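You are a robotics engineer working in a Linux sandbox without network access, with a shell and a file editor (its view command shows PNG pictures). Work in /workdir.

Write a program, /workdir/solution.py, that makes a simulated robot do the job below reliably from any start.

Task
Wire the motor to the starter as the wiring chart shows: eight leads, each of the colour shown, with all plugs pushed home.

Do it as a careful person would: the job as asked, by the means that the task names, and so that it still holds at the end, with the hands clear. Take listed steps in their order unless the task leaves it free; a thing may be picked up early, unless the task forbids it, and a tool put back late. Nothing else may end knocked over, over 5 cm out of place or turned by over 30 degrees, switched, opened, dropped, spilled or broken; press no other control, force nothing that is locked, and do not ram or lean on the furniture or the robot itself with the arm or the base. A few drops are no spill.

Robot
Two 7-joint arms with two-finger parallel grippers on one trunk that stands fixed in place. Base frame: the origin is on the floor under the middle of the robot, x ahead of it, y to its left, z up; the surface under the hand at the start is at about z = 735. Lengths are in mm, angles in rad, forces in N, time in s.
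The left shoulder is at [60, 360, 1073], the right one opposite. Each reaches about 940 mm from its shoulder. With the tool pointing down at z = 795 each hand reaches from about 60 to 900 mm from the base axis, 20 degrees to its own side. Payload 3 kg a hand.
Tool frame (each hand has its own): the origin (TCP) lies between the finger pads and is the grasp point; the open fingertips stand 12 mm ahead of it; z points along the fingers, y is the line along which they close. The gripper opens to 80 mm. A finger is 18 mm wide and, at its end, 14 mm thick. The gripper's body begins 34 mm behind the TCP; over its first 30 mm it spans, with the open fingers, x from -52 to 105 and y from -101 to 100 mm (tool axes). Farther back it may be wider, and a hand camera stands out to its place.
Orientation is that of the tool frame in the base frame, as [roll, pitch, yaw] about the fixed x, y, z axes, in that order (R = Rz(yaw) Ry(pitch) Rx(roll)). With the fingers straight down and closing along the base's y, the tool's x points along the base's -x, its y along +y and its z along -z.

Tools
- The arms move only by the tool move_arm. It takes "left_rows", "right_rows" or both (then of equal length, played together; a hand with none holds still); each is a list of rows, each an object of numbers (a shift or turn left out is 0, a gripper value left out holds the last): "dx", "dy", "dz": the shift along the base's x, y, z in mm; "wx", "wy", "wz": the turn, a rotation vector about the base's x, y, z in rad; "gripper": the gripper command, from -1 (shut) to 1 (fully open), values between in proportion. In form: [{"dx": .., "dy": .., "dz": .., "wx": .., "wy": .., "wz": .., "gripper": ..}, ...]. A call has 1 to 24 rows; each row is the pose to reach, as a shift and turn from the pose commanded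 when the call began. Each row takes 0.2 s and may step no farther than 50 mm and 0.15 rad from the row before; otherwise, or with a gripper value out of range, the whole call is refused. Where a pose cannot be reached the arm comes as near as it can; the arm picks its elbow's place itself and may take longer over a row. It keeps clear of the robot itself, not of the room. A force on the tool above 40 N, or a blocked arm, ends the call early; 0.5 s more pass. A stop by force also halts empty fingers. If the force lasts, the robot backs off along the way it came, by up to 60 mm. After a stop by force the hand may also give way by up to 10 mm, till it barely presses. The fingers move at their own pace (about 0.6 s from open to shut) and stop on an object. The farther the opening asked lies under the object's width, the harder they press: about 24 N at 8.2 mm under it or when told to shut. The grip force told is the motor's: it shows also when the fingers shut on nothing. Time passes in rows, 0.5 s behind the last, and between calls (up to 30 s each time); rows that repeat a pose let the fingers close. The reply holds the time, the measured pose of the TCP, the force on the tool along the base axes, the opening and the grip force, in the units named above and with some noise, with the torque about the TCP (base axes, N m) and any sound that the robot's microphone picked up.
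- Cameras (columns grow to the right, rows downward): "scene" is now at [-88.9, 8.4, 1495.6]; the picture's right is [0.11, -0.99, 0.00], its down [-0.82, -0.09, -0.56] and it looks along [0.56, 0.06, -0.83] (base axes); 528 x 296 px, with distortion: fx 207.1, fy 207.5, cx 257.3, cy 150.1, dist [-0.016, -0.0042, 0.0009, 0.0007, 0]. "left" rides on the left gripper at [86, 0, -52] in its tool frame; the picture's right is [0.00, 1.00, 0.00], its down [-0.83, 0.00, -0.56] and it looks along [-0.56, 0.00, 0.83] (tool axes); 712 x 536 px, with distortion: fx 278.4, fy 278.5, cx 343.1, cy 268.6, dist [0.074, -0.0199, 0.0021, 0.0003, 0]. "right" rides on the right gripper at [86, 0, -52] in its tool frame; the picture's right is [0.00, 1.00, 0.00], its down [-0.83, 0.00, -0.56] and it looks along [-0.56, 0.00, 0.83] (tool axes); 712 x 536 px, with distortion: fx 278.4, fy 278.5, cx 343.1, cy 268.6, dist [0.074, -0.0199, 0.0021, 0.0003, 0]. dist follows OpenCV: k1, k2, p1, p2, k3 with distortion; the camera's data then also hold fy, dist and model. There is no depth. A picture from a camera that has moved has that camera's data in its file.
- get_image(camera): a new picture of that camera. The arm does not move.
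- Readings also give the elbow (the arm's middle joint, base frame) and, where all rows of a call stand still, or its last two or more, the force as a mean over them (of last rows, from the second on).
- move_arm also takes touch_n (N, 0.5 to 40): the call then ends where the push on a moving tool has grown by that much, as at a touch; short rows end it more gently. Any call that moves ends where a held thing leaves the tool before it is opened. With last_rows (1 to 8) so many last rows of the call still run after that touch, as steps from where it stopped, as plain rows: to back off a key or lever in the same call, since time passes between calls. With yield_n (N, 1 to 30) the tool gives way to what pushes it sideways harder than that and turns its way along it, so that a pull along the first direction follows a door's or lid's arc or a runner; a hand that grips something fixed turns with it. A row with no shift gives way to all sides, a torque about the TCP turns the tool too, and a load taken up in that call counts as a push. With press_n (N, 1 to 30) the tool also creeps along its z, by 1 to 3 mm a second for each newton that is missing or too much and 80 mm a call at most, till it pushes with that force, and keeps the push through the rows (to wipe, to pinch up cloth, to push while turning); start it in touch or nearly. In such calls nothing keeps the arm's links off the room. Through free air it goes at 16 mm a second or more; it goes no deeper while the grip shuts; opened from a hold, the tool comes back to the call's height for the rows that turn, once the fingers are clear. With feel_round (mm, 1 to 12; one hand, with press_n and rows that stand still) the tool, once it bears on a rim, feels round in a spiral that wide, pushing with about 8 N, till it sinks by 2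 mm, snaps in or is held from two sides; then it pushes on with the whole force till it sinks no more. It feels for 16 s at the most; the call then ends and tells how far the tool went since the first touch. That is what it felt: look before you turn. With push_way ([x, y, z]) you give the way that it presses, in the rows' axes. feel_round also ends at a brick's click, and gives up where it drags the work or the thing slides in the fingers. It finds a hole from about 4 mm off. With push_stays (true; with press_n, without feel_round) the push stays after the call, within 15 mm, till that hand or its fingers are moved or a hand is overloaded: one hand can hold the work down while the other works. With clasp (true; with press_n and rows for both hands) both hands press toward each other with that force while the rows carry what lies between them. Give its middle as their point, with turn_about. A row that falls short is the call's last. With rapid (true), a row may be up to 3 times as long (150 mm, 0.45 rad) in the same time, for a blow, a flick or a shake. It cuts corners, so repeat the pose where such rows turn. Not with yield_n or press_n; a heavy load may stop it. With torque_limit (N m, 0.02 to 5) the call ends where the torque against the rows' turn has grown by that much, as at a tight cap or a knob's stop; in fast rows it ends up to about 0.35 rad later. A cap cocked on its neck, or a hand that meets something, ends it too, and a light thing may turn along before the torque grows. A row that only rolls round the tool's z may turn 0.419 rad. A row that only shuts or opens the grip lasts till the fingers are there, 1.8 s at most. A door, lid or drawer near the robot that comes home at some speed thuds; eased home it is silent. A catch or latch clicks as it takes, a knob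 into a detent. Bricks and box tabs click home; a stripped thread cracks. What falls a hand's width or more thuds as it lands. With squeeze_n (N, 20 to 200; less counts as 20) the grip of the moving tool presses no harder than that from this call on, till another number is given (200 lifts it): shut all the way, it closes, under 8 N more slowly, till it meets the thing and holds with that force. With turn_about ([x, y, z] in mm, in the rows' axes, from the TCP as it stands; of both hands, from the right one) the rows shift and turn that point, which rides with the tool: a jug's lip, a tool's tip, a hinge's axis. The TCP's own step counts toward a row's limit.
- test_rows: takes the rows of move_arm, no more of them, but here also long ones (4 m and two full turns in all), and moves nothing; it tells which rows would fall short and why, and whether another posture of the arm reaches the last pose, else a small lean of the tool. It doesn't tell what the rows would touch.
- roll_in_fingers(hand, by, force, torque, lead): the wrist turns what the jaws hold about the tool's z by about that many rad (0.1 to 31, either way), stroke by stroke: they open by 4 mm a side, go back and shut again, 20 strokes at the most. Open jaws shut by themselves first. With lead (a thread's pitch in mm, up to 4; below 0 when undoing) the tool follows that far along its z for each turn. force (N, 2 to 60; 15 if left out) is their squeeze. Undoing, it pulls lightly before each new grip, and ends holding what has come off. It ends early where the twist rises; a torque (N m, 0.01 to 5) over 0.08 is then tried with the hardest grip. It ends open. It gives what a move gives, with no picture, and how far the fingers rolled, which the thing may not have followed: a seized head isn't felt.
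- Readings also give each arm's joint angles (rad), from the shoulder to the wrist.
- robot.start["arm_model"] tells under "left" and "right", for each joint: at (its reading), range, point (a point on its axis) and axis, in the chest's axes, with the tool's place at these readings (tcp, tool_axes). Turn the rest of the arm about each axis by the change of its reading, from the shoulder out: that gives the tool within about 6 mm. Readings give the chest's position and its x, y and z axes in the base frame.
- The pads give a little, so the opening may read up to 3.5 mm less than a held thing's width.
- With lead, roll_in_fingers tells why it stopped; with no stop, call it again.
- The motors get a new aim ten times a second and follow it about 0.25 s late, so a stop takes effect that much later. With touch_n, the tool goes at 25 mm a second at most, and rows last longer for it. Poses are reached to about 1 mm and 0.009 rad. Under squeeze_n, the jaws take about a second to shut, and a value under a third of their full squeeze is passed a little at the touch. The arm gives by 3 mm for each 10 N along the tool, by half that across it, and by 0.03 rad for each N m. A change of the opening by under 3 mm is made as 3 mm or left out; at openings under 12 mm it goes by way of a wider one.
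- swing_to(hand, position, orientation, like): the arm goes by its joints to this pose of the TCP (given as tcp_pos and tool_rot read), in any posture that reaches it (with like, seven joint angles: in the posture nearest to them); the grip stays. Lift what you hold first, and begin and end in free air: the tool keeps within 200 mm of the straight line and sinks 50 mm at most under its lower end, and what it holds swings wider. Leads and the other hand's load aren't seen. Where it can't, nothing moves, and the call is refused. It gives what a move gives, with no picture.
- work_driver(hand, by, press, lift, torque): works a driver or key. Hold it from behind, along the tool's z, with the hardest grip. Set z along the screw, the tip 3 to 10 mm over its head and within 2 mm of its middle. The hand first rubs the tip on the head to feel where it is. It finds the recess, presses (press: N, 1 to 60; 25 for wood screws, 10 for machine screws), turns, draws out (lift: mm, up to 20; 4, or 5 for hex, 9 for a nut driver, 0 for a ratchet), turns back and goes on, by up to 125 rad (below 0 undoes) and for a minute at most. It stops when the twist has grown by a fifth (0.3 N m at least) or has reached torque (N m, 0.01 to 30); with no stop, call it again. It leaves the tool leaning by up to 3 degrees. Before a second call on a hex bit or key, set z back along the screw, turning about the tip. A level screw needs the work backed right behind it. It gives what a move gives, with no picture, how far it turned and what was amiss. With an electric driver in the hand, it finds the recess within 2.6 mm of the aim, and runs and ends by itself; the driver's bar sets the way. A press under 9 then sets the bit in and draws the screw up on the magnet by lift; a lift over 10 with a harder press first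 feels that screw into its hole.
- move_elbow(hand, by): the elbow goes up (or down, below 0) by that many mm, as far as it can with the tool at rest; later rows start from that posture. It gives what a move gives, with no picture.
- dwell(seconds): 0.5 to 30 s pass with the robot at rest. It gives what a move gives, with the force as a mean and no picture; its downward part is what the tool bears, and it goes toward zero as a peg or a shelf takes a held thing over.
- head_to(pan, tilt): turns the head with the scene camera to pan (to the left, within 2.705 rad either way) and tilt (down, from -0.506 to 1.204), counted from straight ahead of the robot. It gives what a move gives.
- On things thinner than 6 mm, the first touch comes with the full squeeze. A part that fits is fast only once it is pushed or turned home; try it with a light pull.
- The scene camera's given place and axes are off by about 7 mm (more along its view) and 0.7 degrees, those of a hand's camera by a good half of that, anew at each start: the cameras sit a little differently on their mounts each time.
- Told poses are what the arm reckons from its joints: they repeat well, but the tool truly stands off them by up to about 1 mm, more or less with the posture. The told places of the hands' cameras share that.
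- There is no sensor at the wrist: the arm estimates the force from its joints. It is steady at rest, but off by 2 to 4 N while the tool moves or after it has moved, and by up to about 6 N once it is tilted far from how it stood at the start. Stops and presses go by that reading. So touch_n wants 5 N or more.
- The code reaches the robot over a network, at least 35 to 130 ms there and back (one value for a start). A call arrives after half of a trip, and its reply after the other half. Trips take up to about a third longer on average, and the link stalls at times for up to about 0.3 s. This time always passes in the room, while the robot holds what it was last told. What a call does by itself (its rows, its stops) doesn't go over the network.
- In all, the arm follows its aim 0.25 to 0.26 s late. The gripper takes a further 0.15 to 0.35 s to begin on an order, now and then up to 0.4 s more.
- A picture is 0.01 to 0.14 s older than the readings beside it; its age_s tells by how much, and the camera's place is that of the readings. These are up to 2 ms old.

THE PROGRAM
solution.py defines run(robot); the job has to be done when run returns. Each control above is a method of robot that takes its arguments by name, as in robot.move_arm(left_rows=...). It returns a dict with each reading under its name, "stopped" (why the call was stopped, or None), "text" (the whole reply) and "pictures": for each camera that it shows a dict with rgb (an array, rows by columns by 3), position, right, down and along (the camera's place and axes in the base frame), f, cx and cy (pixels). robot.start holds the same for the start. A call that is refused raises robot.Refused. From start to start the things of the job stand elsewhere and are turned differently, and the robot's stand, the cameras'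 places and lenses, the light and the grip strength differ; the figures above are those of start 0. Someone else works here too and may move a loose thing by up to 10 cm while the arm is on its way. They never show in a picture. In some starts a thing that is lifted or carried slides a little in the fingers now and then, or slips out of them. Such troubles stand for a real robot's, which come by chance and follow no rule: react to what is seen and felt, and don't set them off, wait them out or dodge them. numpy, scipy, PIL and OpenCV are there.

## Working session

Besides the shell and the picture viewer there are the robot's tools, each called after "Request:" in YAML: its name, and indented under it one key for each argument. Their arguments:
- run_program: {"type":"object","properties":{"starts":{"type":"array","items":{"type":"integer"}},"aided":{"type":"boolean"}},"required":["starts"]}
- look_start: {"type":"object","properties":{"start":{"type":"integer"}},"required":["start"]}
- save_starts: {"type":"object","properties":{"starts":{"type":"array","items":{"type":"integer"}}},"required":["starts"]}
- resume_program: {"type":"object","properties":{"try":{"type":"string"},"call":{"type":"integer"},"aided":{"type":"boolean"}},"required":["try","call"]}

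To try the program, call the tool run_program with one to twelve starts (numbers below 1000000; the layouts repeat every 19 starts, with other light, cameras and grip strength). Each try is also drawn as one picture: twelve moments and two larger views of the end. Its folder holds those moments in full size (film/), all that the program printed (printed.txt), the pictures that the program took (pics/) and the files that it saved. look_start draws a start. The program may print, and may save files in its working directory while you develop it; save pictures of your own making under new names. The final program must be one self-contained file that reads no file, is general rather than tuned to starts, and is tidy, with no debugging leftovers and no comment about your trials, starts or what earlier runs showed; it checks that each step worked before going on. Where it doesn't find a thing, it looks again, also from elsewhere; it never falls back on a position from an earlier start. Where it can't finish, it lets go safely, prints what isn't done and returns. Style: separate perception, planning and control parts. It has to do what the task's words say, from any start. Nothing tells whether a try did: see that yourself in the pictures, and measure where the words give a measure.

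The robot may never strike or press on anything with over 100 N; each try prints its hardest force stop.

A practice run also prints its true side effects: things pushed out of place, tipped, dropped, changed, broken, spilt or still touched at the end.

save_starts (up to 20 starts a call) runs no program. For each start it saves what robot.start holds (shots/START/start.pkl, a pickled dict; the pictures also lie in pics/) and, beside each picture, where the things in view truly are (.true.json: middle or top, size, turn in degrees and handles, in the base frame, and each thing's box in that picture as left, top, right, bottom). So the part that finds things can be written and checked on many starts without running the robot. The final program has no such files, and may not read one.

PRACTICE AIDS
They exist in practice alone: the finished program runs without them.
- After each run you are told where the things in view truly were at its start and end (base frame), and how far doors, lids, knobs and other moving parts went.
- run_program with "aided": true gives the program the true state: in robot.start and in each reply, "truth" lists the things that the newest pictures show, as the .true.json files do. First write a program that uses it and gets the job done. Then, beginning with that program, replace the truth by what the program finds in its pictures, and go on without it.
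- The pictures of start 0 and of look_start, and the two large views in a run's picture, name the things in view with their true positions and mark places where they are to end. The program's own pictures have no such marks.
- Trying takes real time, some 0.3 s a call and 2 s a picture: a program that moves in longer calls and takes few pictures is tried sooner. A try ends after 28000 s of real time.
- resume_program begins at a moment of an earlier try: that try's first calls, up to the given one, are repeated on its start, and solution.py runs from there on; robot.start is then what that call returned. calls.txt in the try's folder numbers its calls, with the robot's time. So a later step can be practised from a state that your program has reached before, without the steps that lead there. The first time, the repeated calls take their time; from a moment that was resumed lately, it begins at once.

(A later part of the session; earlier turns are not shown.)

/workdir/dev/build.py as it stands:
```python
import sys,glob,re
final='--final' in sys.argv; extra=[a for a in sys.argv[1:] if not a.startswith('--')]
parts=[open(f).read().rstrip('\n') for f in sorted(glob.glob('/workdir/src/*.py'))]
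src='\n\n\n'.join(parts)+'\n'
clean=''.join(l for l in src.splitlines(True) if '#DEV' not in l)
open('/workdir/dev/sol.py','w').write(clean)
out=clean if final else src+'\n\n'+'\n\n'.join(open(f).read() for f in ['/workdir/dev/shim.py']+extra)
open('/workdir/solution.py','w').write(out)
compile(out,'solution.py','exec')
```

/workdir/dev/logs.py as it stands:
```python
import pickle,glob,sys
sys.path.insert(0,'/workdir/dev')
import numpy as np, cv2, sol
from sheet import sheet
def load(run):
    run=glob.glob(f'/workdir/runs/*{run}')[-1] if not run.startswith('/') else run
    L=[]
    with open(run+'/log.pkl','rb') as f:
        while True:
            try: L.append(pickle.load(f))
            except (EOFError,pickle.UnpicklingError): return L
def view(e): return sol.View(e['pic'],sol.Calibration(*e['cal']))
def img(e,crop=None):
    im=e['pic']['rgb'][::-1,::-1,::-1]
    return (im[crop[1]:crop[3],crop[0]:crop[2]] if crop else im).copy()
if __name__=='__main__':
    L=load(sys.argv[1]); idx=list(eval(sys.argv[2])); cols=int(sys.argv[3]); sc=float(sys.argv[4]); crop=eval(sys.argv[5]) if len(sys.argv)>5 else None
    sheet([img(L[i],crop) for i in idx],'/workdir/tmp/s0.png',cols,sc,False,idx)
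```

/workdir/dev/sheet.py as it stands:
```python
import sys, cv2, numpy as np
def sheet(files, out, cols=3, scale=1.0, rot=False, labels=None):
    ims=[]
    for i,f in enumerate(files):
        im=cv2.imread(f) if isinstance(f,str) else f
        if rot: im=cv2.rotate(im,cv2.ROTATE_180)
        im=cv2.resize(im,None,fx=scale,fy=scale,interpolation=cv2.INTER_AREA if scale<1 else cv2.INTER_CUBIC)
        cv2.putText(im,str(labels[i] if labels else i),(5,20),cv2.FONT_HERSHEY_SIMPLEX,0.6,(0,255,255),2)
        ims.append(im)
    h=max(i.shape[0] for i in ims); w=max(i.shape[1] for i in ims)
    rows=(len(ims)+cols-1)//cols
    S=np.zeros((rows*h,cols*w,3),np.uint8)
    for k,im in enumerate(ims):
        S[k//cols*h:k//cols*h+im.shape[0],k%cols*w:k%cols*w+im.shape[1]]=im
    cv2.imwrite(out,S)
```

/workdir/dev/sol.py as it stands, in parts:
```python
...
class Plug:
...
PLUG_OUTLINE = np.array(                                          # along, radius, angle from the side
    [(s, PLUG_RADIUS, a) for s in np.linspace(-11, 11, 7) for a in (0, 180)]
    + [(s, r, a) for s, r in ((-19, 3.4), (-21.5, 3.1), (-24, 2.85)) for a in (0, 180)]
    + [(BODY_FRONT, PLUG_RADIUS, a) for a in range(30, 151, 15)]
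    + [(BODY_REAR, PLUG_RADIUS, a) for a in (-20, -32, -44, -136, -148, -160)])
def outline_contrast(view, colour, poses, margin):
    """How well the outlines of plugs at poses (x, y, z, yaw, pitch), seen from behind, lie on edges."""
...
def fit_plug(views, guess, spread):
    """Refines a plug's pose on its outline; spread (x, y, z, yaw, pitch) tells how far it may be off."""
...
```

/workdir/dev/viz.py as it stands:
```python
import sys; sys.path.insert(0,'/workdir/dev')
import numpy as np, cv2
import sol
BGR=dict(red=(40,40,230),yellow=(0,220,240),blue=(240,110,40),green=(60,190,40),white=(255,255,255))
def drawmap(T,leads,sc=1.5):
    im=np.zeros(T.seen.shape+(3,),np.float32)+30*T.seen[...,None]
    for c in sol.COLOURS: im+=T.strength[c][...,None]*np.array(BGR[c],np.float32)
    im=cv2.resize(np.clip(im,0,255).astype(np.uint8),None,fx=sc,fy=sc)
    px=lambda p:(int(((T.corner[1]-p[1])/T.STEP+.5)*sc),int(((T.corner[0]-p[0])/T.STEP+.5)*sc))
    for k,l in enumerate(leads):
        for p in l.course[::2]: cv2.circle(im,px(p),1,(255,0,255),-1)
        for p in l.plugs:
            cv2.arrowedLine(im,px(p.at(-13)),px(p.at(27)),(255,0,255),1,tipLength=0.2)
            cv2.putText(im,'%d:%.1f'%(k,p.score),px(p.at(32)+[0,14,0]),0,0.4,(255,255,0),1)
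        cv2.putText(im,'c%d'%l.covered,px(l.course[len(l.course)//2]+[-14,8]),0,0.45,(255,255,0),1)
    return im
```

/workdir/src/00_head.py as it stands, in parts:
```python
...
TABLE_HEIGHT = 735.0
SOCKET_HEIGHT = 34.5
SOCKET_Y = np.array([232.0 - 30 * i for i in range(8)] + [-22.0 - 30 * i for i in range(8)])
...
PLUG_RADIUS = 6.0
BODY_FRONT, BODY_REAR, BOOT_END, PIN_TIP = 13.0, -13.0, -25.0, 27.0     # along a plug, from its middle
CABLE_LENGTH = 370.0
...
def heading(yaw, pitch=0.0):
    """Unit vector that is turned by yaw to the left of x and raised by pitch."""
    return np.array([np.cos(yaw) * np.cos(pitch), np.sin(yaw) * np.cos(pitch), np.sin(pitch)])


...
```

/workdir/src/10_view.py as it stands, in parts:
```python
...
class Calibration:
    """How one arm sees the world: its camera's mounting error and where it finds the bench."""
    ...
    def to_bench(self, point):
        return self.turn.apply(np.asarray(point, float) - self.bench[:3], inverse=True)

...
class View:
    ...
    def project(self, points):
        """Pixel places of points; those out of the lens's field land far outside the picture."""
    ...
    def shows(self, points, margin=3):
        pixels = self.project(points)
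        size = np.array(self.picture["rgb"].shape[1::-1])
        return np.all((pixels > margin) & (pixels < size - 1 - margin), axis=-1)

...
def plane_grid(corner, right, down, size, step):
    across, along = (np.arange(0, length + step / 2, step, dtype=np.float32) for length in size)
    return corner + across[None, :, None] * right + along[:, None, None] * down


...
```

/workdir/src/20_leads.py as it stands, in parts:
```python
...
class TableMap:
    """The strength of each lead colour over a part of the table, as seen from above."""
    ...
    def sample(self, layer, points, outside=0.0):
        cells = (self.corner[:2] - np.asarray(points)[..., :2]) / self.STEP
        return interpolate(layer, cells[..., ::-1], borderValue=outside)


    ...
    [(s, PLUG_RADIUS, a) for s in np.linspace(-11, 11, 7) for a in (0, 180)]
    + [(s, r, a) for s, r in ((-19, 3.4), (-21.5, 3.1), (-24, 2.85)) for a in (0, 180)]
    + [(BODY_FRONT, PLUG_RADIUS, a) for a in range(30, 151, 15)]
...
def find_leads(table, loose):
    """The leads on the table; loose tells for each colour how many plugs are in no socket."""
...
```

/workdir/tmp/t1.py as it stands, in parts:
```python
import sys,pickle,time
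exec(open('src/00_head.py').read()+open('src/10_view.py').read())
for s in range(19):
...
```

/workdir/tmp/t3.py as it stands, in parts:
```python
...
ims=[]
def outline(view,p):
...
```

View /workdir/tmp/s0.png

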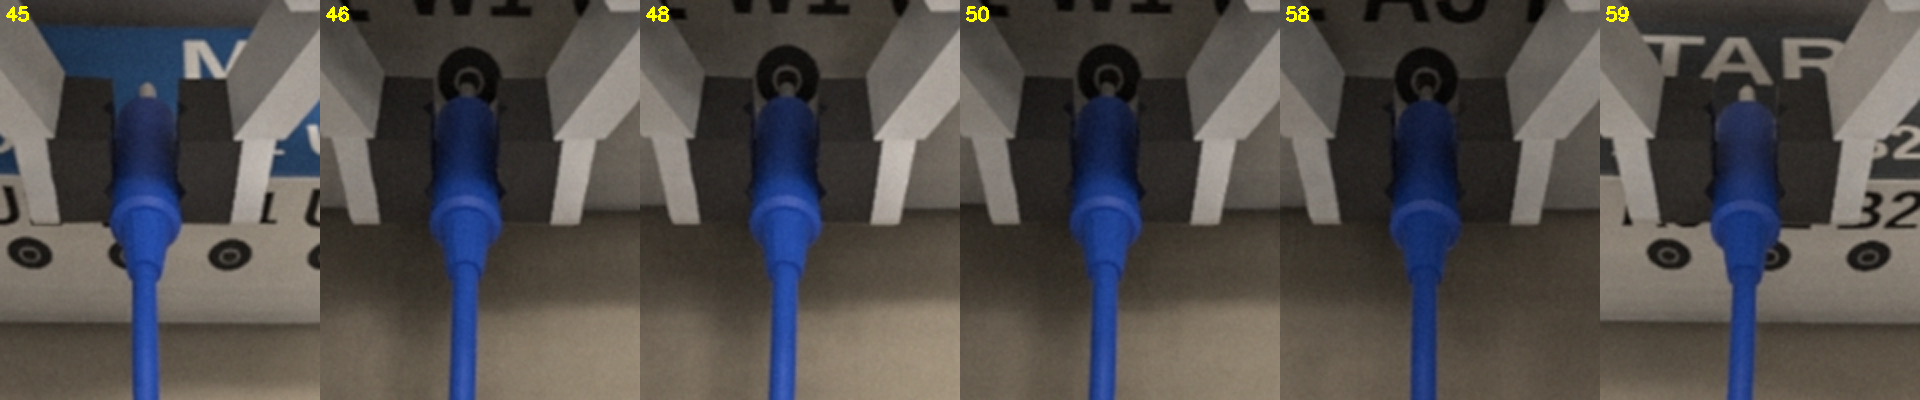

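```bash
cd /workdir && cat > tmp/t4.py <<'E'
import sys,re; sys.path.insert(0,'/workdir/dev'); sys.path.insert(0,'/workdir/tmp')
from logs import *
from scipy.optimize import minimize
np.set_printoptions(precision=2,suppress=True,linewidth=200)
def cases(run):
    L=load(run); last=0; out=[]
    for l in open(glob.glob(f'/workdir/runs/*{run}')[-1]+'/dev.txt'):
        if l.startswith('PIC'): last=int(l.split()[1])
        m=re.match(r'close (\w+) \[(.*?)\] y(\S+) p(\S+)',l)
        if m:
            p=sol.Plug(m[1],np.array(m[2].split(),float),np.radians(float(m[3])),np.radians(float(m[4])))
            T=[t for t in (L[last]['truth'] or []) if t['name']==m[1]+' plug']; cal=sol.Calibration(*L[last]['cal'])
            t=min(T,key=lambda t:np.linalg.norm(cal.to_bench(t['centre'])-p.middle)) if T else None
            if t and np.linalg.norm(cal.to_bench(t['centre'])-p.middle)>8: t=None
            out.append((p,[view(L[last-1]),view(L[last])],t,cal,last))
    return out
def shape(front,rear,R,rf,rr,b0,b1):
    return np.array([(s,R,a) for s in np.linspace(-11,10,7) for a in (0,180)]+[(s,r,a) for s,r in ((-19,b0),(-21.5,(b0+b1)/2),(-24,b1)) for a in (0,180)]
      +[(front,rf,a) for a in range(30,151,15)]+[(rear,rr,a) for a in (-20,-32,-44,-136,-148,-160)])
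if __name__=='__main__':
    C=cases('012_start0')[:14]+cases('012_start12')[:14]
    for p,vs,t,cal,k in C:
        if not t or t['centre'][2]!=741 or t['tilt']!=90: continue
        sol.PLUG_OUTLINE=shape(13,-13,6,6,6,3.4,2.85)
        g=sol.Plug(p.colour,np.r_[p.middle[:2],6.0],p.yaw,0)
        q=sol.fit_plug(vs,g,np.array([3,3,.01,.1,.0001]))
        pose=np.r_[q.middle,q.yaw,0][None]; base=sol.PLUG_OUTLINE.copy(); offs=[]
        for grp in (range(0,4),range(4,10),range(10,14),(14,15),(16,17),(18,19),(20,21,27,28),(22,23,24,25,26),(29,32),(31,34)):
            sc=[]; ks=np.arange(-1.5,1.51,.1)
            for dk in ks:
                sol.PLUG_OUTLINE=base[list(grp)]+[0,dk,0]; sc.append(np.mean([sol.outline_contrast(v,p.colour,pose,0.5) for v in vs]))
            sc=np.array(sc); w=np.maximum(sc-0.8*sc.max(),0); offs.append((w*ks).sum()/w.sum())
        d=q.middle-cal.to_bench(t['centre'])
        print(k,p.colour[:3],'along %.1f'%(d@sol.heading(q.yaw)),np.array(offs))
E
python3 tmp/t4.py
```

```text
20 yel along -1.5 [0.21 0.01 0.01 0.55 0.46 0.4  0.62 1.13 0.8  0.96]
26 blu along 0.5 [0.2  0.14 0.05 0.77 0.59 0.53 0.19 0.49 1.08 1.07]
38 red along -0.6 [-0.06 -0.05 -0.08  0.53  0.42  0.29  0.23  0.59  0.82  0.83]
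44 blu along -0.6 [0.28 0.19 0.16 0.81 0.65 0.56 0.28 0.61 1.07 1.12]
56 blu along -0.6 [0.21 0.21 0.11 0.87 0.61 0.56 0.23 0.52 0.92 1.09]
116 blu along 0.7 [0.15 0.16 0.08 0.72 0.53 0.53 0.12 0.45 1.1  1.1 ]
134 red along -0.4 [-0.11 -0.17 -0.19  0.68  0.48  0.33  0.08  0.39  0.93  0.98]
26 blu along -0.0 [0.13 0.15 0.12 0.93 0.67 0.56 0.24 0.43 0.96 1.16]
```

```bash
cd /workdir && cat > tmp/t5.py <<'E'
import sys; sys.path.insert(0,'/workdir/tmp')
from t4 import *
from t3 import outline
C=cases('012_start0')+cases('012_start12')
C=[c for c in C if c[0].middle[2]<7.6 and abs(c[0].pitch)<0.07]
sel=[]
for col in sol.COLOURS: sel+=[c for c in C if c[0].colour==col][:5]
print([c[0].colour[0] for c in sel])
P=np.array([13.5,-14,6,6,6,4.0,3.35])
for it in range(3):
    sol.PLUG_OUTLINE=shape(*P)
    fits=[sol.fit_plug(vs,sol.Plug(p.colour,np.r_[p.middle[:2],6.0],p.yaw,0),np.array([3,3,.01,.1,.0001])) for p,vs,*_ in sel]
    def f(P):
        sol.PLUG_OUTLINE=shape(P[0],P[1],*P[2:])
        return -np.mean([sol.outline_contrast(v,q.colour,np.r_[q.middle,q.yaw,0][None],0.6) for q,(p,vs,*_) in zip(fits,sel) for v in vs])
    r=minimize(f,P,method='Powell',options=dict(xtol=.02,ftol=1e-4)); P=r.x; print(P,r.fun)
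sol.PLUG_OUTLINE=shape(*P); ims=[]
for p,vs,t,cal,k in sel:
    q=sol.fit_plug(vs,sol.Plug(p.colour,np.r_[p.middle[:2],6.0],p.yaw,0),np.array([3,3,2,.1,.07]))
    print(k,p.colour,'z %.1f pitch %.1f s %.2f'%(q.middle[2],np.degrees(q.pitch),q.score), '' if not t else (q.middle-cal.to_bench(t['centre']))@sol.heading(q.yaw))
    ims.append(outline(vs[0],q))
sheet(ims[::2][:7],'/workdir/tmp/s0.png',7,1)
E
python3 tmp/t5.py
```

```text
['r', 'r', 'r', 'r', 'y', 'y', 'y', 'y', 'y', 'b', 'b', 'b', 'b', 'b', 'w', 'w', 'w', 'w', 'w']
[ 13.9 -14.7   6.1   6.    6.1   3.9   3.2] -0.7573883
[ 13.9 -14.7   6.1   6.    6.    4.    3.2] -0.7597632
[ 13.9 -14.7   6.1   6.    6.    4.    3.2] -0.7598839
38 red z 6.2 pitch -0.5 s 0.72 -1.2928295257671458
134 red z 6.2 pitch -0.9 s 0.72 -1.1082529950865336
182 red z 6.9 pitch -2.3 s 0.72 -1.8381191090945164
20 red z 6.2 pitch -0.9 s 0.75 
20 yellow z 6.3 pitch 0.7 s 0.62 -1.3157463751741012
173 yellow z 7.6 pitch -1.1 s 0.65 -3.2193870972726515
197 yellow z 7.0 pitch -0.9 s 0.63 -4.055993738314711
215 yellow z 7.0 pitch -1.0 s 0.64 -3.8719056358448825
233 yellow z 6.7 pitch -0.7 s 0.64 -4.087234551256574
26 blue z 6.4 pitch 0.0 s 0.74 -0.4919393850473543
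44 blue z 6.3 pitch 0.9 s 0.73 -1.5179109767976575
56 blue z 6.6 pitch 0.0 s 0.71 -1.6433951544644236
116 blue z 6.5 pitch -0.2 s 0.75 -0.3264172961457111
221 blue z 6.7 pitch -0.2 s 0.72 -2.2420924673406004
32 white z 6.0 pitch 0.5 s 0.99 
32 white z 6.5 pitch 0.1 s 0.99 
44 white z 6.3 pitch -0.8 s 0.98 
56 white z 6.4 pitch -0.4 s 0.95 
63 white z 6.6 pitch -2.4 s 0.96 
```

View /workdir/tmp/s0.png

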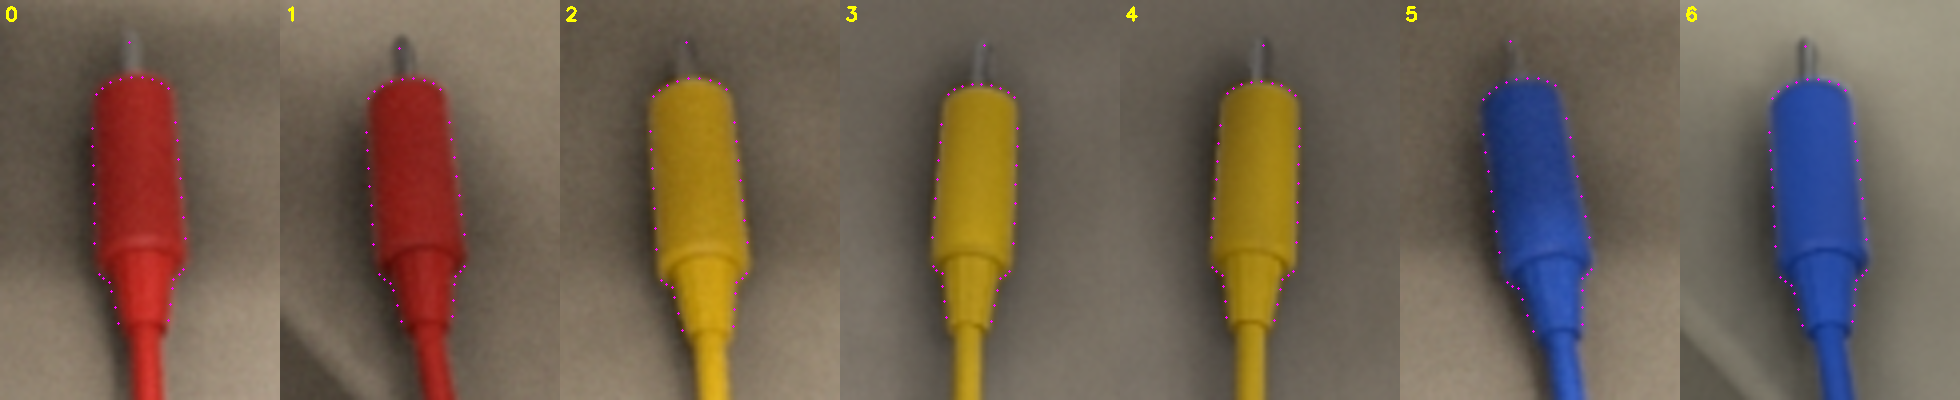

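```bash
cd /workdir && python3 - <<'E'
s=open('src/00_head.py').read()
s=s.replace("13.0, -13.0, -25.0, 27.0 ","14.2, -14.3, -24.5, 28.0 ").replace("SOCKET_HEIGHT = 34.5","SOCKET_HEIGHT = 34.0")
open('src/00_head.py','w').write(s)
s=open('src/20_leads.py').read()
s=s.replace("((-19, 3.4), (-21.5, 3.1), (-24, 2.85))","((-18.6, 4.0), (-21, 3.6), (-23.4, 3.2))")
open('src/20_leads.py','w').write(s)
E
python3 dev/build.py
cat > dev/surv.py <<'E'
# python3 dev/surv.py run "indices of surveys" cols scale [map]
from logs import *
from viz import drawmap
import re
def surveys(run):
    out=[]; pics=[]
    for l in open(glob.glob(f'/workdir/runs/*{run}')[-1]+'/dev.txt'):
        if l.startswith('PIC'): pics.append(int(l.split()[1]))
        if l.startswith('SURVEY'): out.append((pics[-4:],eval(re.search(r'\[.*?\]',l)[0])))
    return out
def ortho(views,step=1.0,x=(-350,20),y=(-660,660)):
    grid=sol.plane_grid(np.array([x[1],y[1],5.]),-sol.Y,-sol.X,(y[1]-y[0],x[1]-x[0]),step)
    d=[np.where(v.shows(grid),np.linalg.norm(grid-v.origin,axis=2),1e9) for v in views]; n=np.argmin(d,0)
    im=np.choose(n[...,None],[v.sample('rgb',v.project(grid)) for v in views]); im[np.min(d,0)>1e8]=0
    return np.clip(im*1.15,0,255).astype(np.uint8)[...,::-1].copy()
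if __name__=='__main__':
    run=sys.argv[1]; L=load(run); S=surveys(run); idx=list(eval(sys.argv[2])); ims=[]
    for i in idx:
        views=[view(L[k]) for k in S[i][0]]
        ims.append(ortho(views,1/float(sys.argv[4])))
        if len(sys.argv)>5:
            T=sol.TableMap(views,(-400,0),(-660,660)); ims.append(drawmap(T,sol.find_leads(T,dict(red=4,yellow=4,blue=4,green=2,white=2)),1.5*float(sys.argv[4])))
    sheet(ims,'/workdir/tmp/s0.png',int(sys.argv[3]),1,False,[i for i in idx for _ in range(1+(len(sys.argv)>5))])
E
python3 dev/surv.py 012_start0 "range(1,7)" 2 0.7; cp tmp/s0.png tmp/s1.png;  python3 dev/surv.py 012_start12 "(1,2,3,4,5,8,16,29)" 2 0.7; grep STEP runs/012_start12/dev.txt | head -6;grep SPY runs/012_start12/dev.txt | head -6
```

```text
STEP -1 red [ -70.5 -313.5    6. ] y0 p0.0 s1.15 -> None [array([-100., -571.,   40.])] cost 6.88
STEP 1 blue [-126.  -121.5    6. ] y-7 p0.0 s1.20 -> None [array([-100.,  451.,   40.])] cost 4.99
STEP -1 white [-57.   -1.5   6. ] y-7 p0.0 s0.96 -> 15 [array([ -80., -232.,  140.])] cost 1.42
STEP -1 white [-192.  -238.5    6. ] y-7 p0.0 s1.26 -> 15 [array([ -80., -232.,  140.])] cost 0.38
STEP 1 white [-205.5  -45.     6. ] y45 p0.0 s1.23 -> 7 [array([-80.,  22., 140.])] cost 0.48
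STEP -1 white [-198.  -178.5    6. ] y-90 p0.0 s1.29 -> 15 [] cost 0.38
SPY hang [ -29.3 -498.7  450.3] []
SPY hang [-29.3 379.6 448.8] [(array([-24., 380., 439.]), 0.0, 91), (array([-87., 440.,  76.]), -182.0, 9)]
SPY hang [-140.1  -16.3  450.3] []
SPY hang [-139.7  -16.8  450.2] []
SPY hang [-140.1 -193.4  450.1] []
SPY hang [-30.  489.3 449.9] [(array([-24., 489., 439.]), 0.0, 90), (array([-111.,  427.,   81.]), -175.0, 12)]
```

View /workdir/tmp/s1.png

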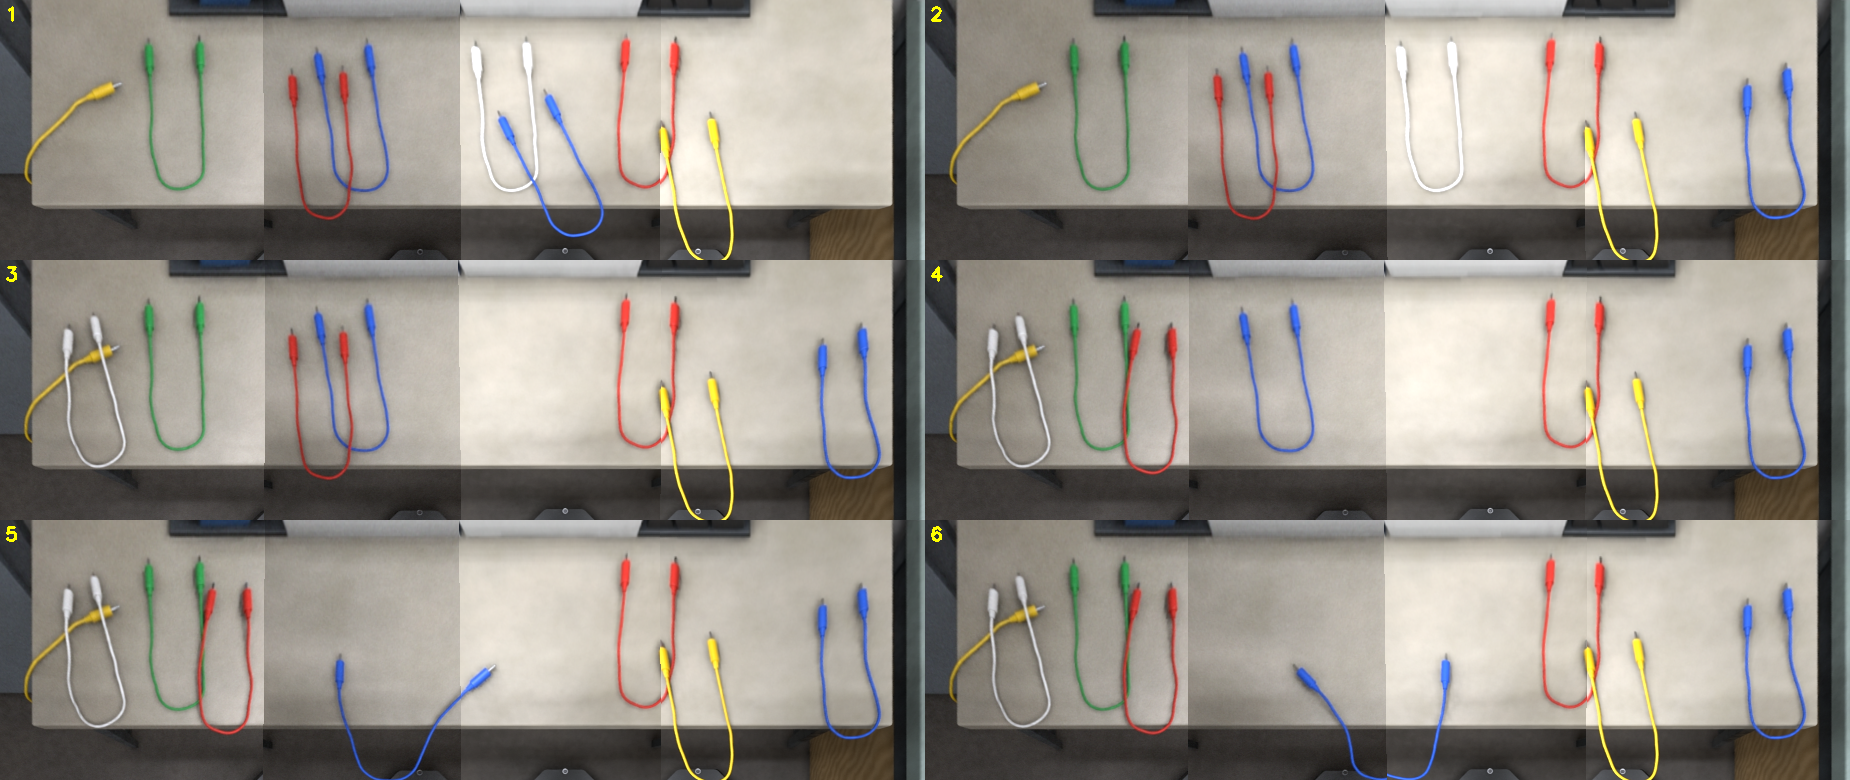

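View /workdir/tmp/s0.png

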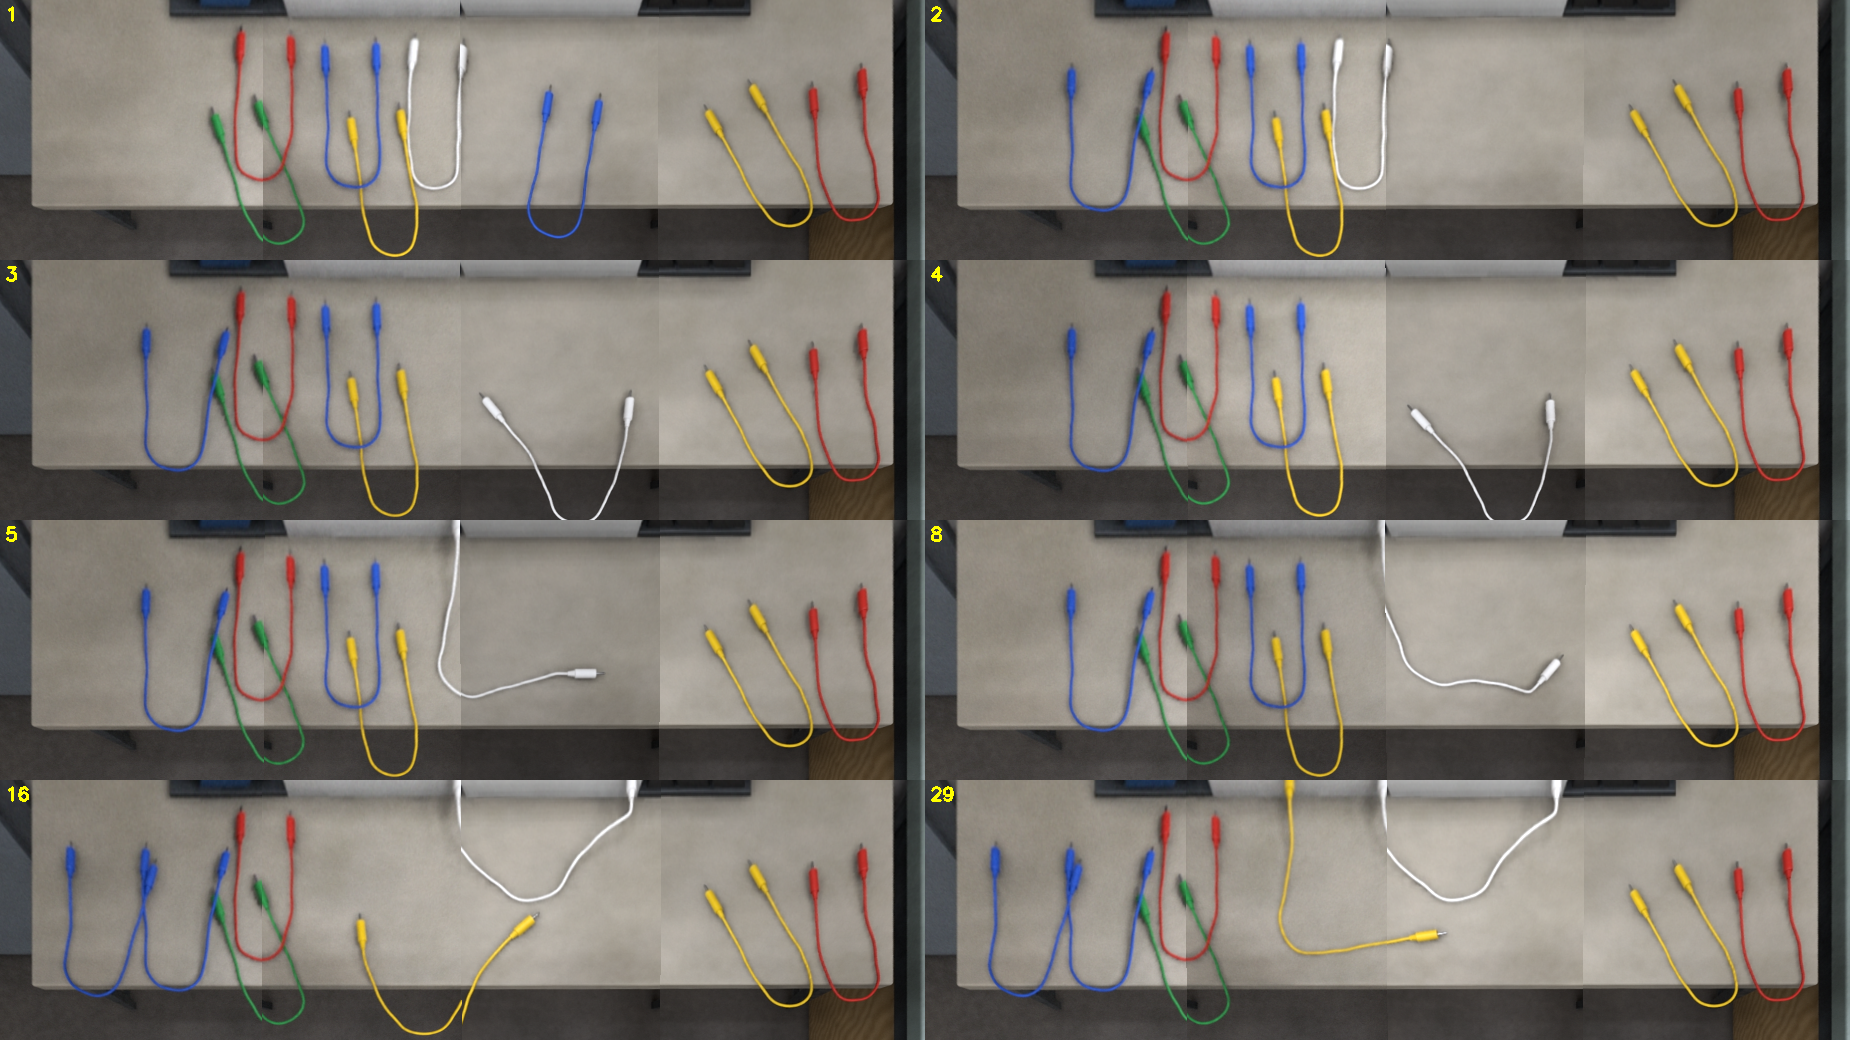

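```bash
cd /workdir && cat > tmp/t6.py <<'E'
import sys; sys.path.insert(0,'/workdir/dev')
from surv import *
L=load('012_start0'); S=surveys('012_start0')
for k in S[0][0]:
    v=view(L[k]); raw=L[k]['pic']['rgb']; y=v.origin[1]
    px=v.project(np.array([[-40.,y,0],[-150,y-30,0],[-66,-21.8,11],[-240,y+20,0]])).astype(int)
    print(L[k]['arm'],v.gains,[raw[b,a] if 0<=a<712 else None for a,b in px],(raw.min(2)>250).mean())
import pickle
for i in range(19):
    s=pickle.load(open(f'shots/{i}/start.pkl','rb'))
    print(i,[(np.percentile(s['pictures'][c]['rgb'][:150].reshape(-1,3),80,axis=0).astype(int).tolist()) for c in ('left','right')],end='; ')
E
python3 tmp/t6.py;  python3 dev/surv.py 012_start0 "(0,4)" 1 1.2 map
```

```text
left [0.93197525 0.99339227 1.08653319] [array([140, 127, 109], dtype=uint8), array([154, 140, 122], dtype=uint8), array([255, 253, 245], dtype=uint8), array([147, 134, 112], dtype=uint8)] 0.0
right [0.98207757 0.98481068 1.03484649] [array([185, 180, 161], dtype=uint8), array([185, 179, 160], dtype=uint8), array([255, 254, 254], dtype=uint8), array([191, 185, 166], dtype=uint8)] 0.003969792889485159
left [0.93197525 0.99339227 1.08653319] [array([161, 146, 125], dtype=uint8), array([ 66,  79, 141], dtype=uint8), array([255, 253, 240], dtype=uint8), array([ 58,  71, 120], dtype=uint8)] 0.0
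right [0.98207757 0.98481068 1.03484649] [array([205, 197, 178], dtype=uint8), array([196, 189, 170], dtype=uint8), array([255, 255, 255], dtype=uint8), array([177, 171, 154], dtype=uint8)] 0.00322824081838001
0 [[188, 169, 149], [196, 189, 171]]; 1 [[56, 52, 46], [59, 48, 38]]; 2 [[166, 157, 145], [187, 176, 160]]; 3 [[155, 147, 129], [142, 125, 106]]; 4 [[148, 136, 116], [196, 184, 161]]; 5 [[164, 153, 129], [151, 139, 118]]; 6 [[176, 165, 150], [163, 149, 133]]; 7 [[144, 136, 123], [164, 164, 154]]; 8 [[174, 169, 146], [161, 144, 119]]; 9 [[171, 158, 138], [174, 157, 131]]; 10 [[175, 143, 119], [202, 182, 158]]; 11 [[159, 141, 120], [217, 193, 164]]; 12 [[69, 66, 62], [140, 131, 120]]; 13 [[145, 138, 120], [181, 169, 146]]; 14 [[177, 165, 151], [190, 177, 159]]; 15 [[194, 179, 155], [179, 163, 138]]; 16 [[125, 116, 103], [166, 150, 135]]; 17 [[186, 166, 139], [163, 146, 123]]; 18 [[166, 154, 134], [164, 152, 131]]; 
```

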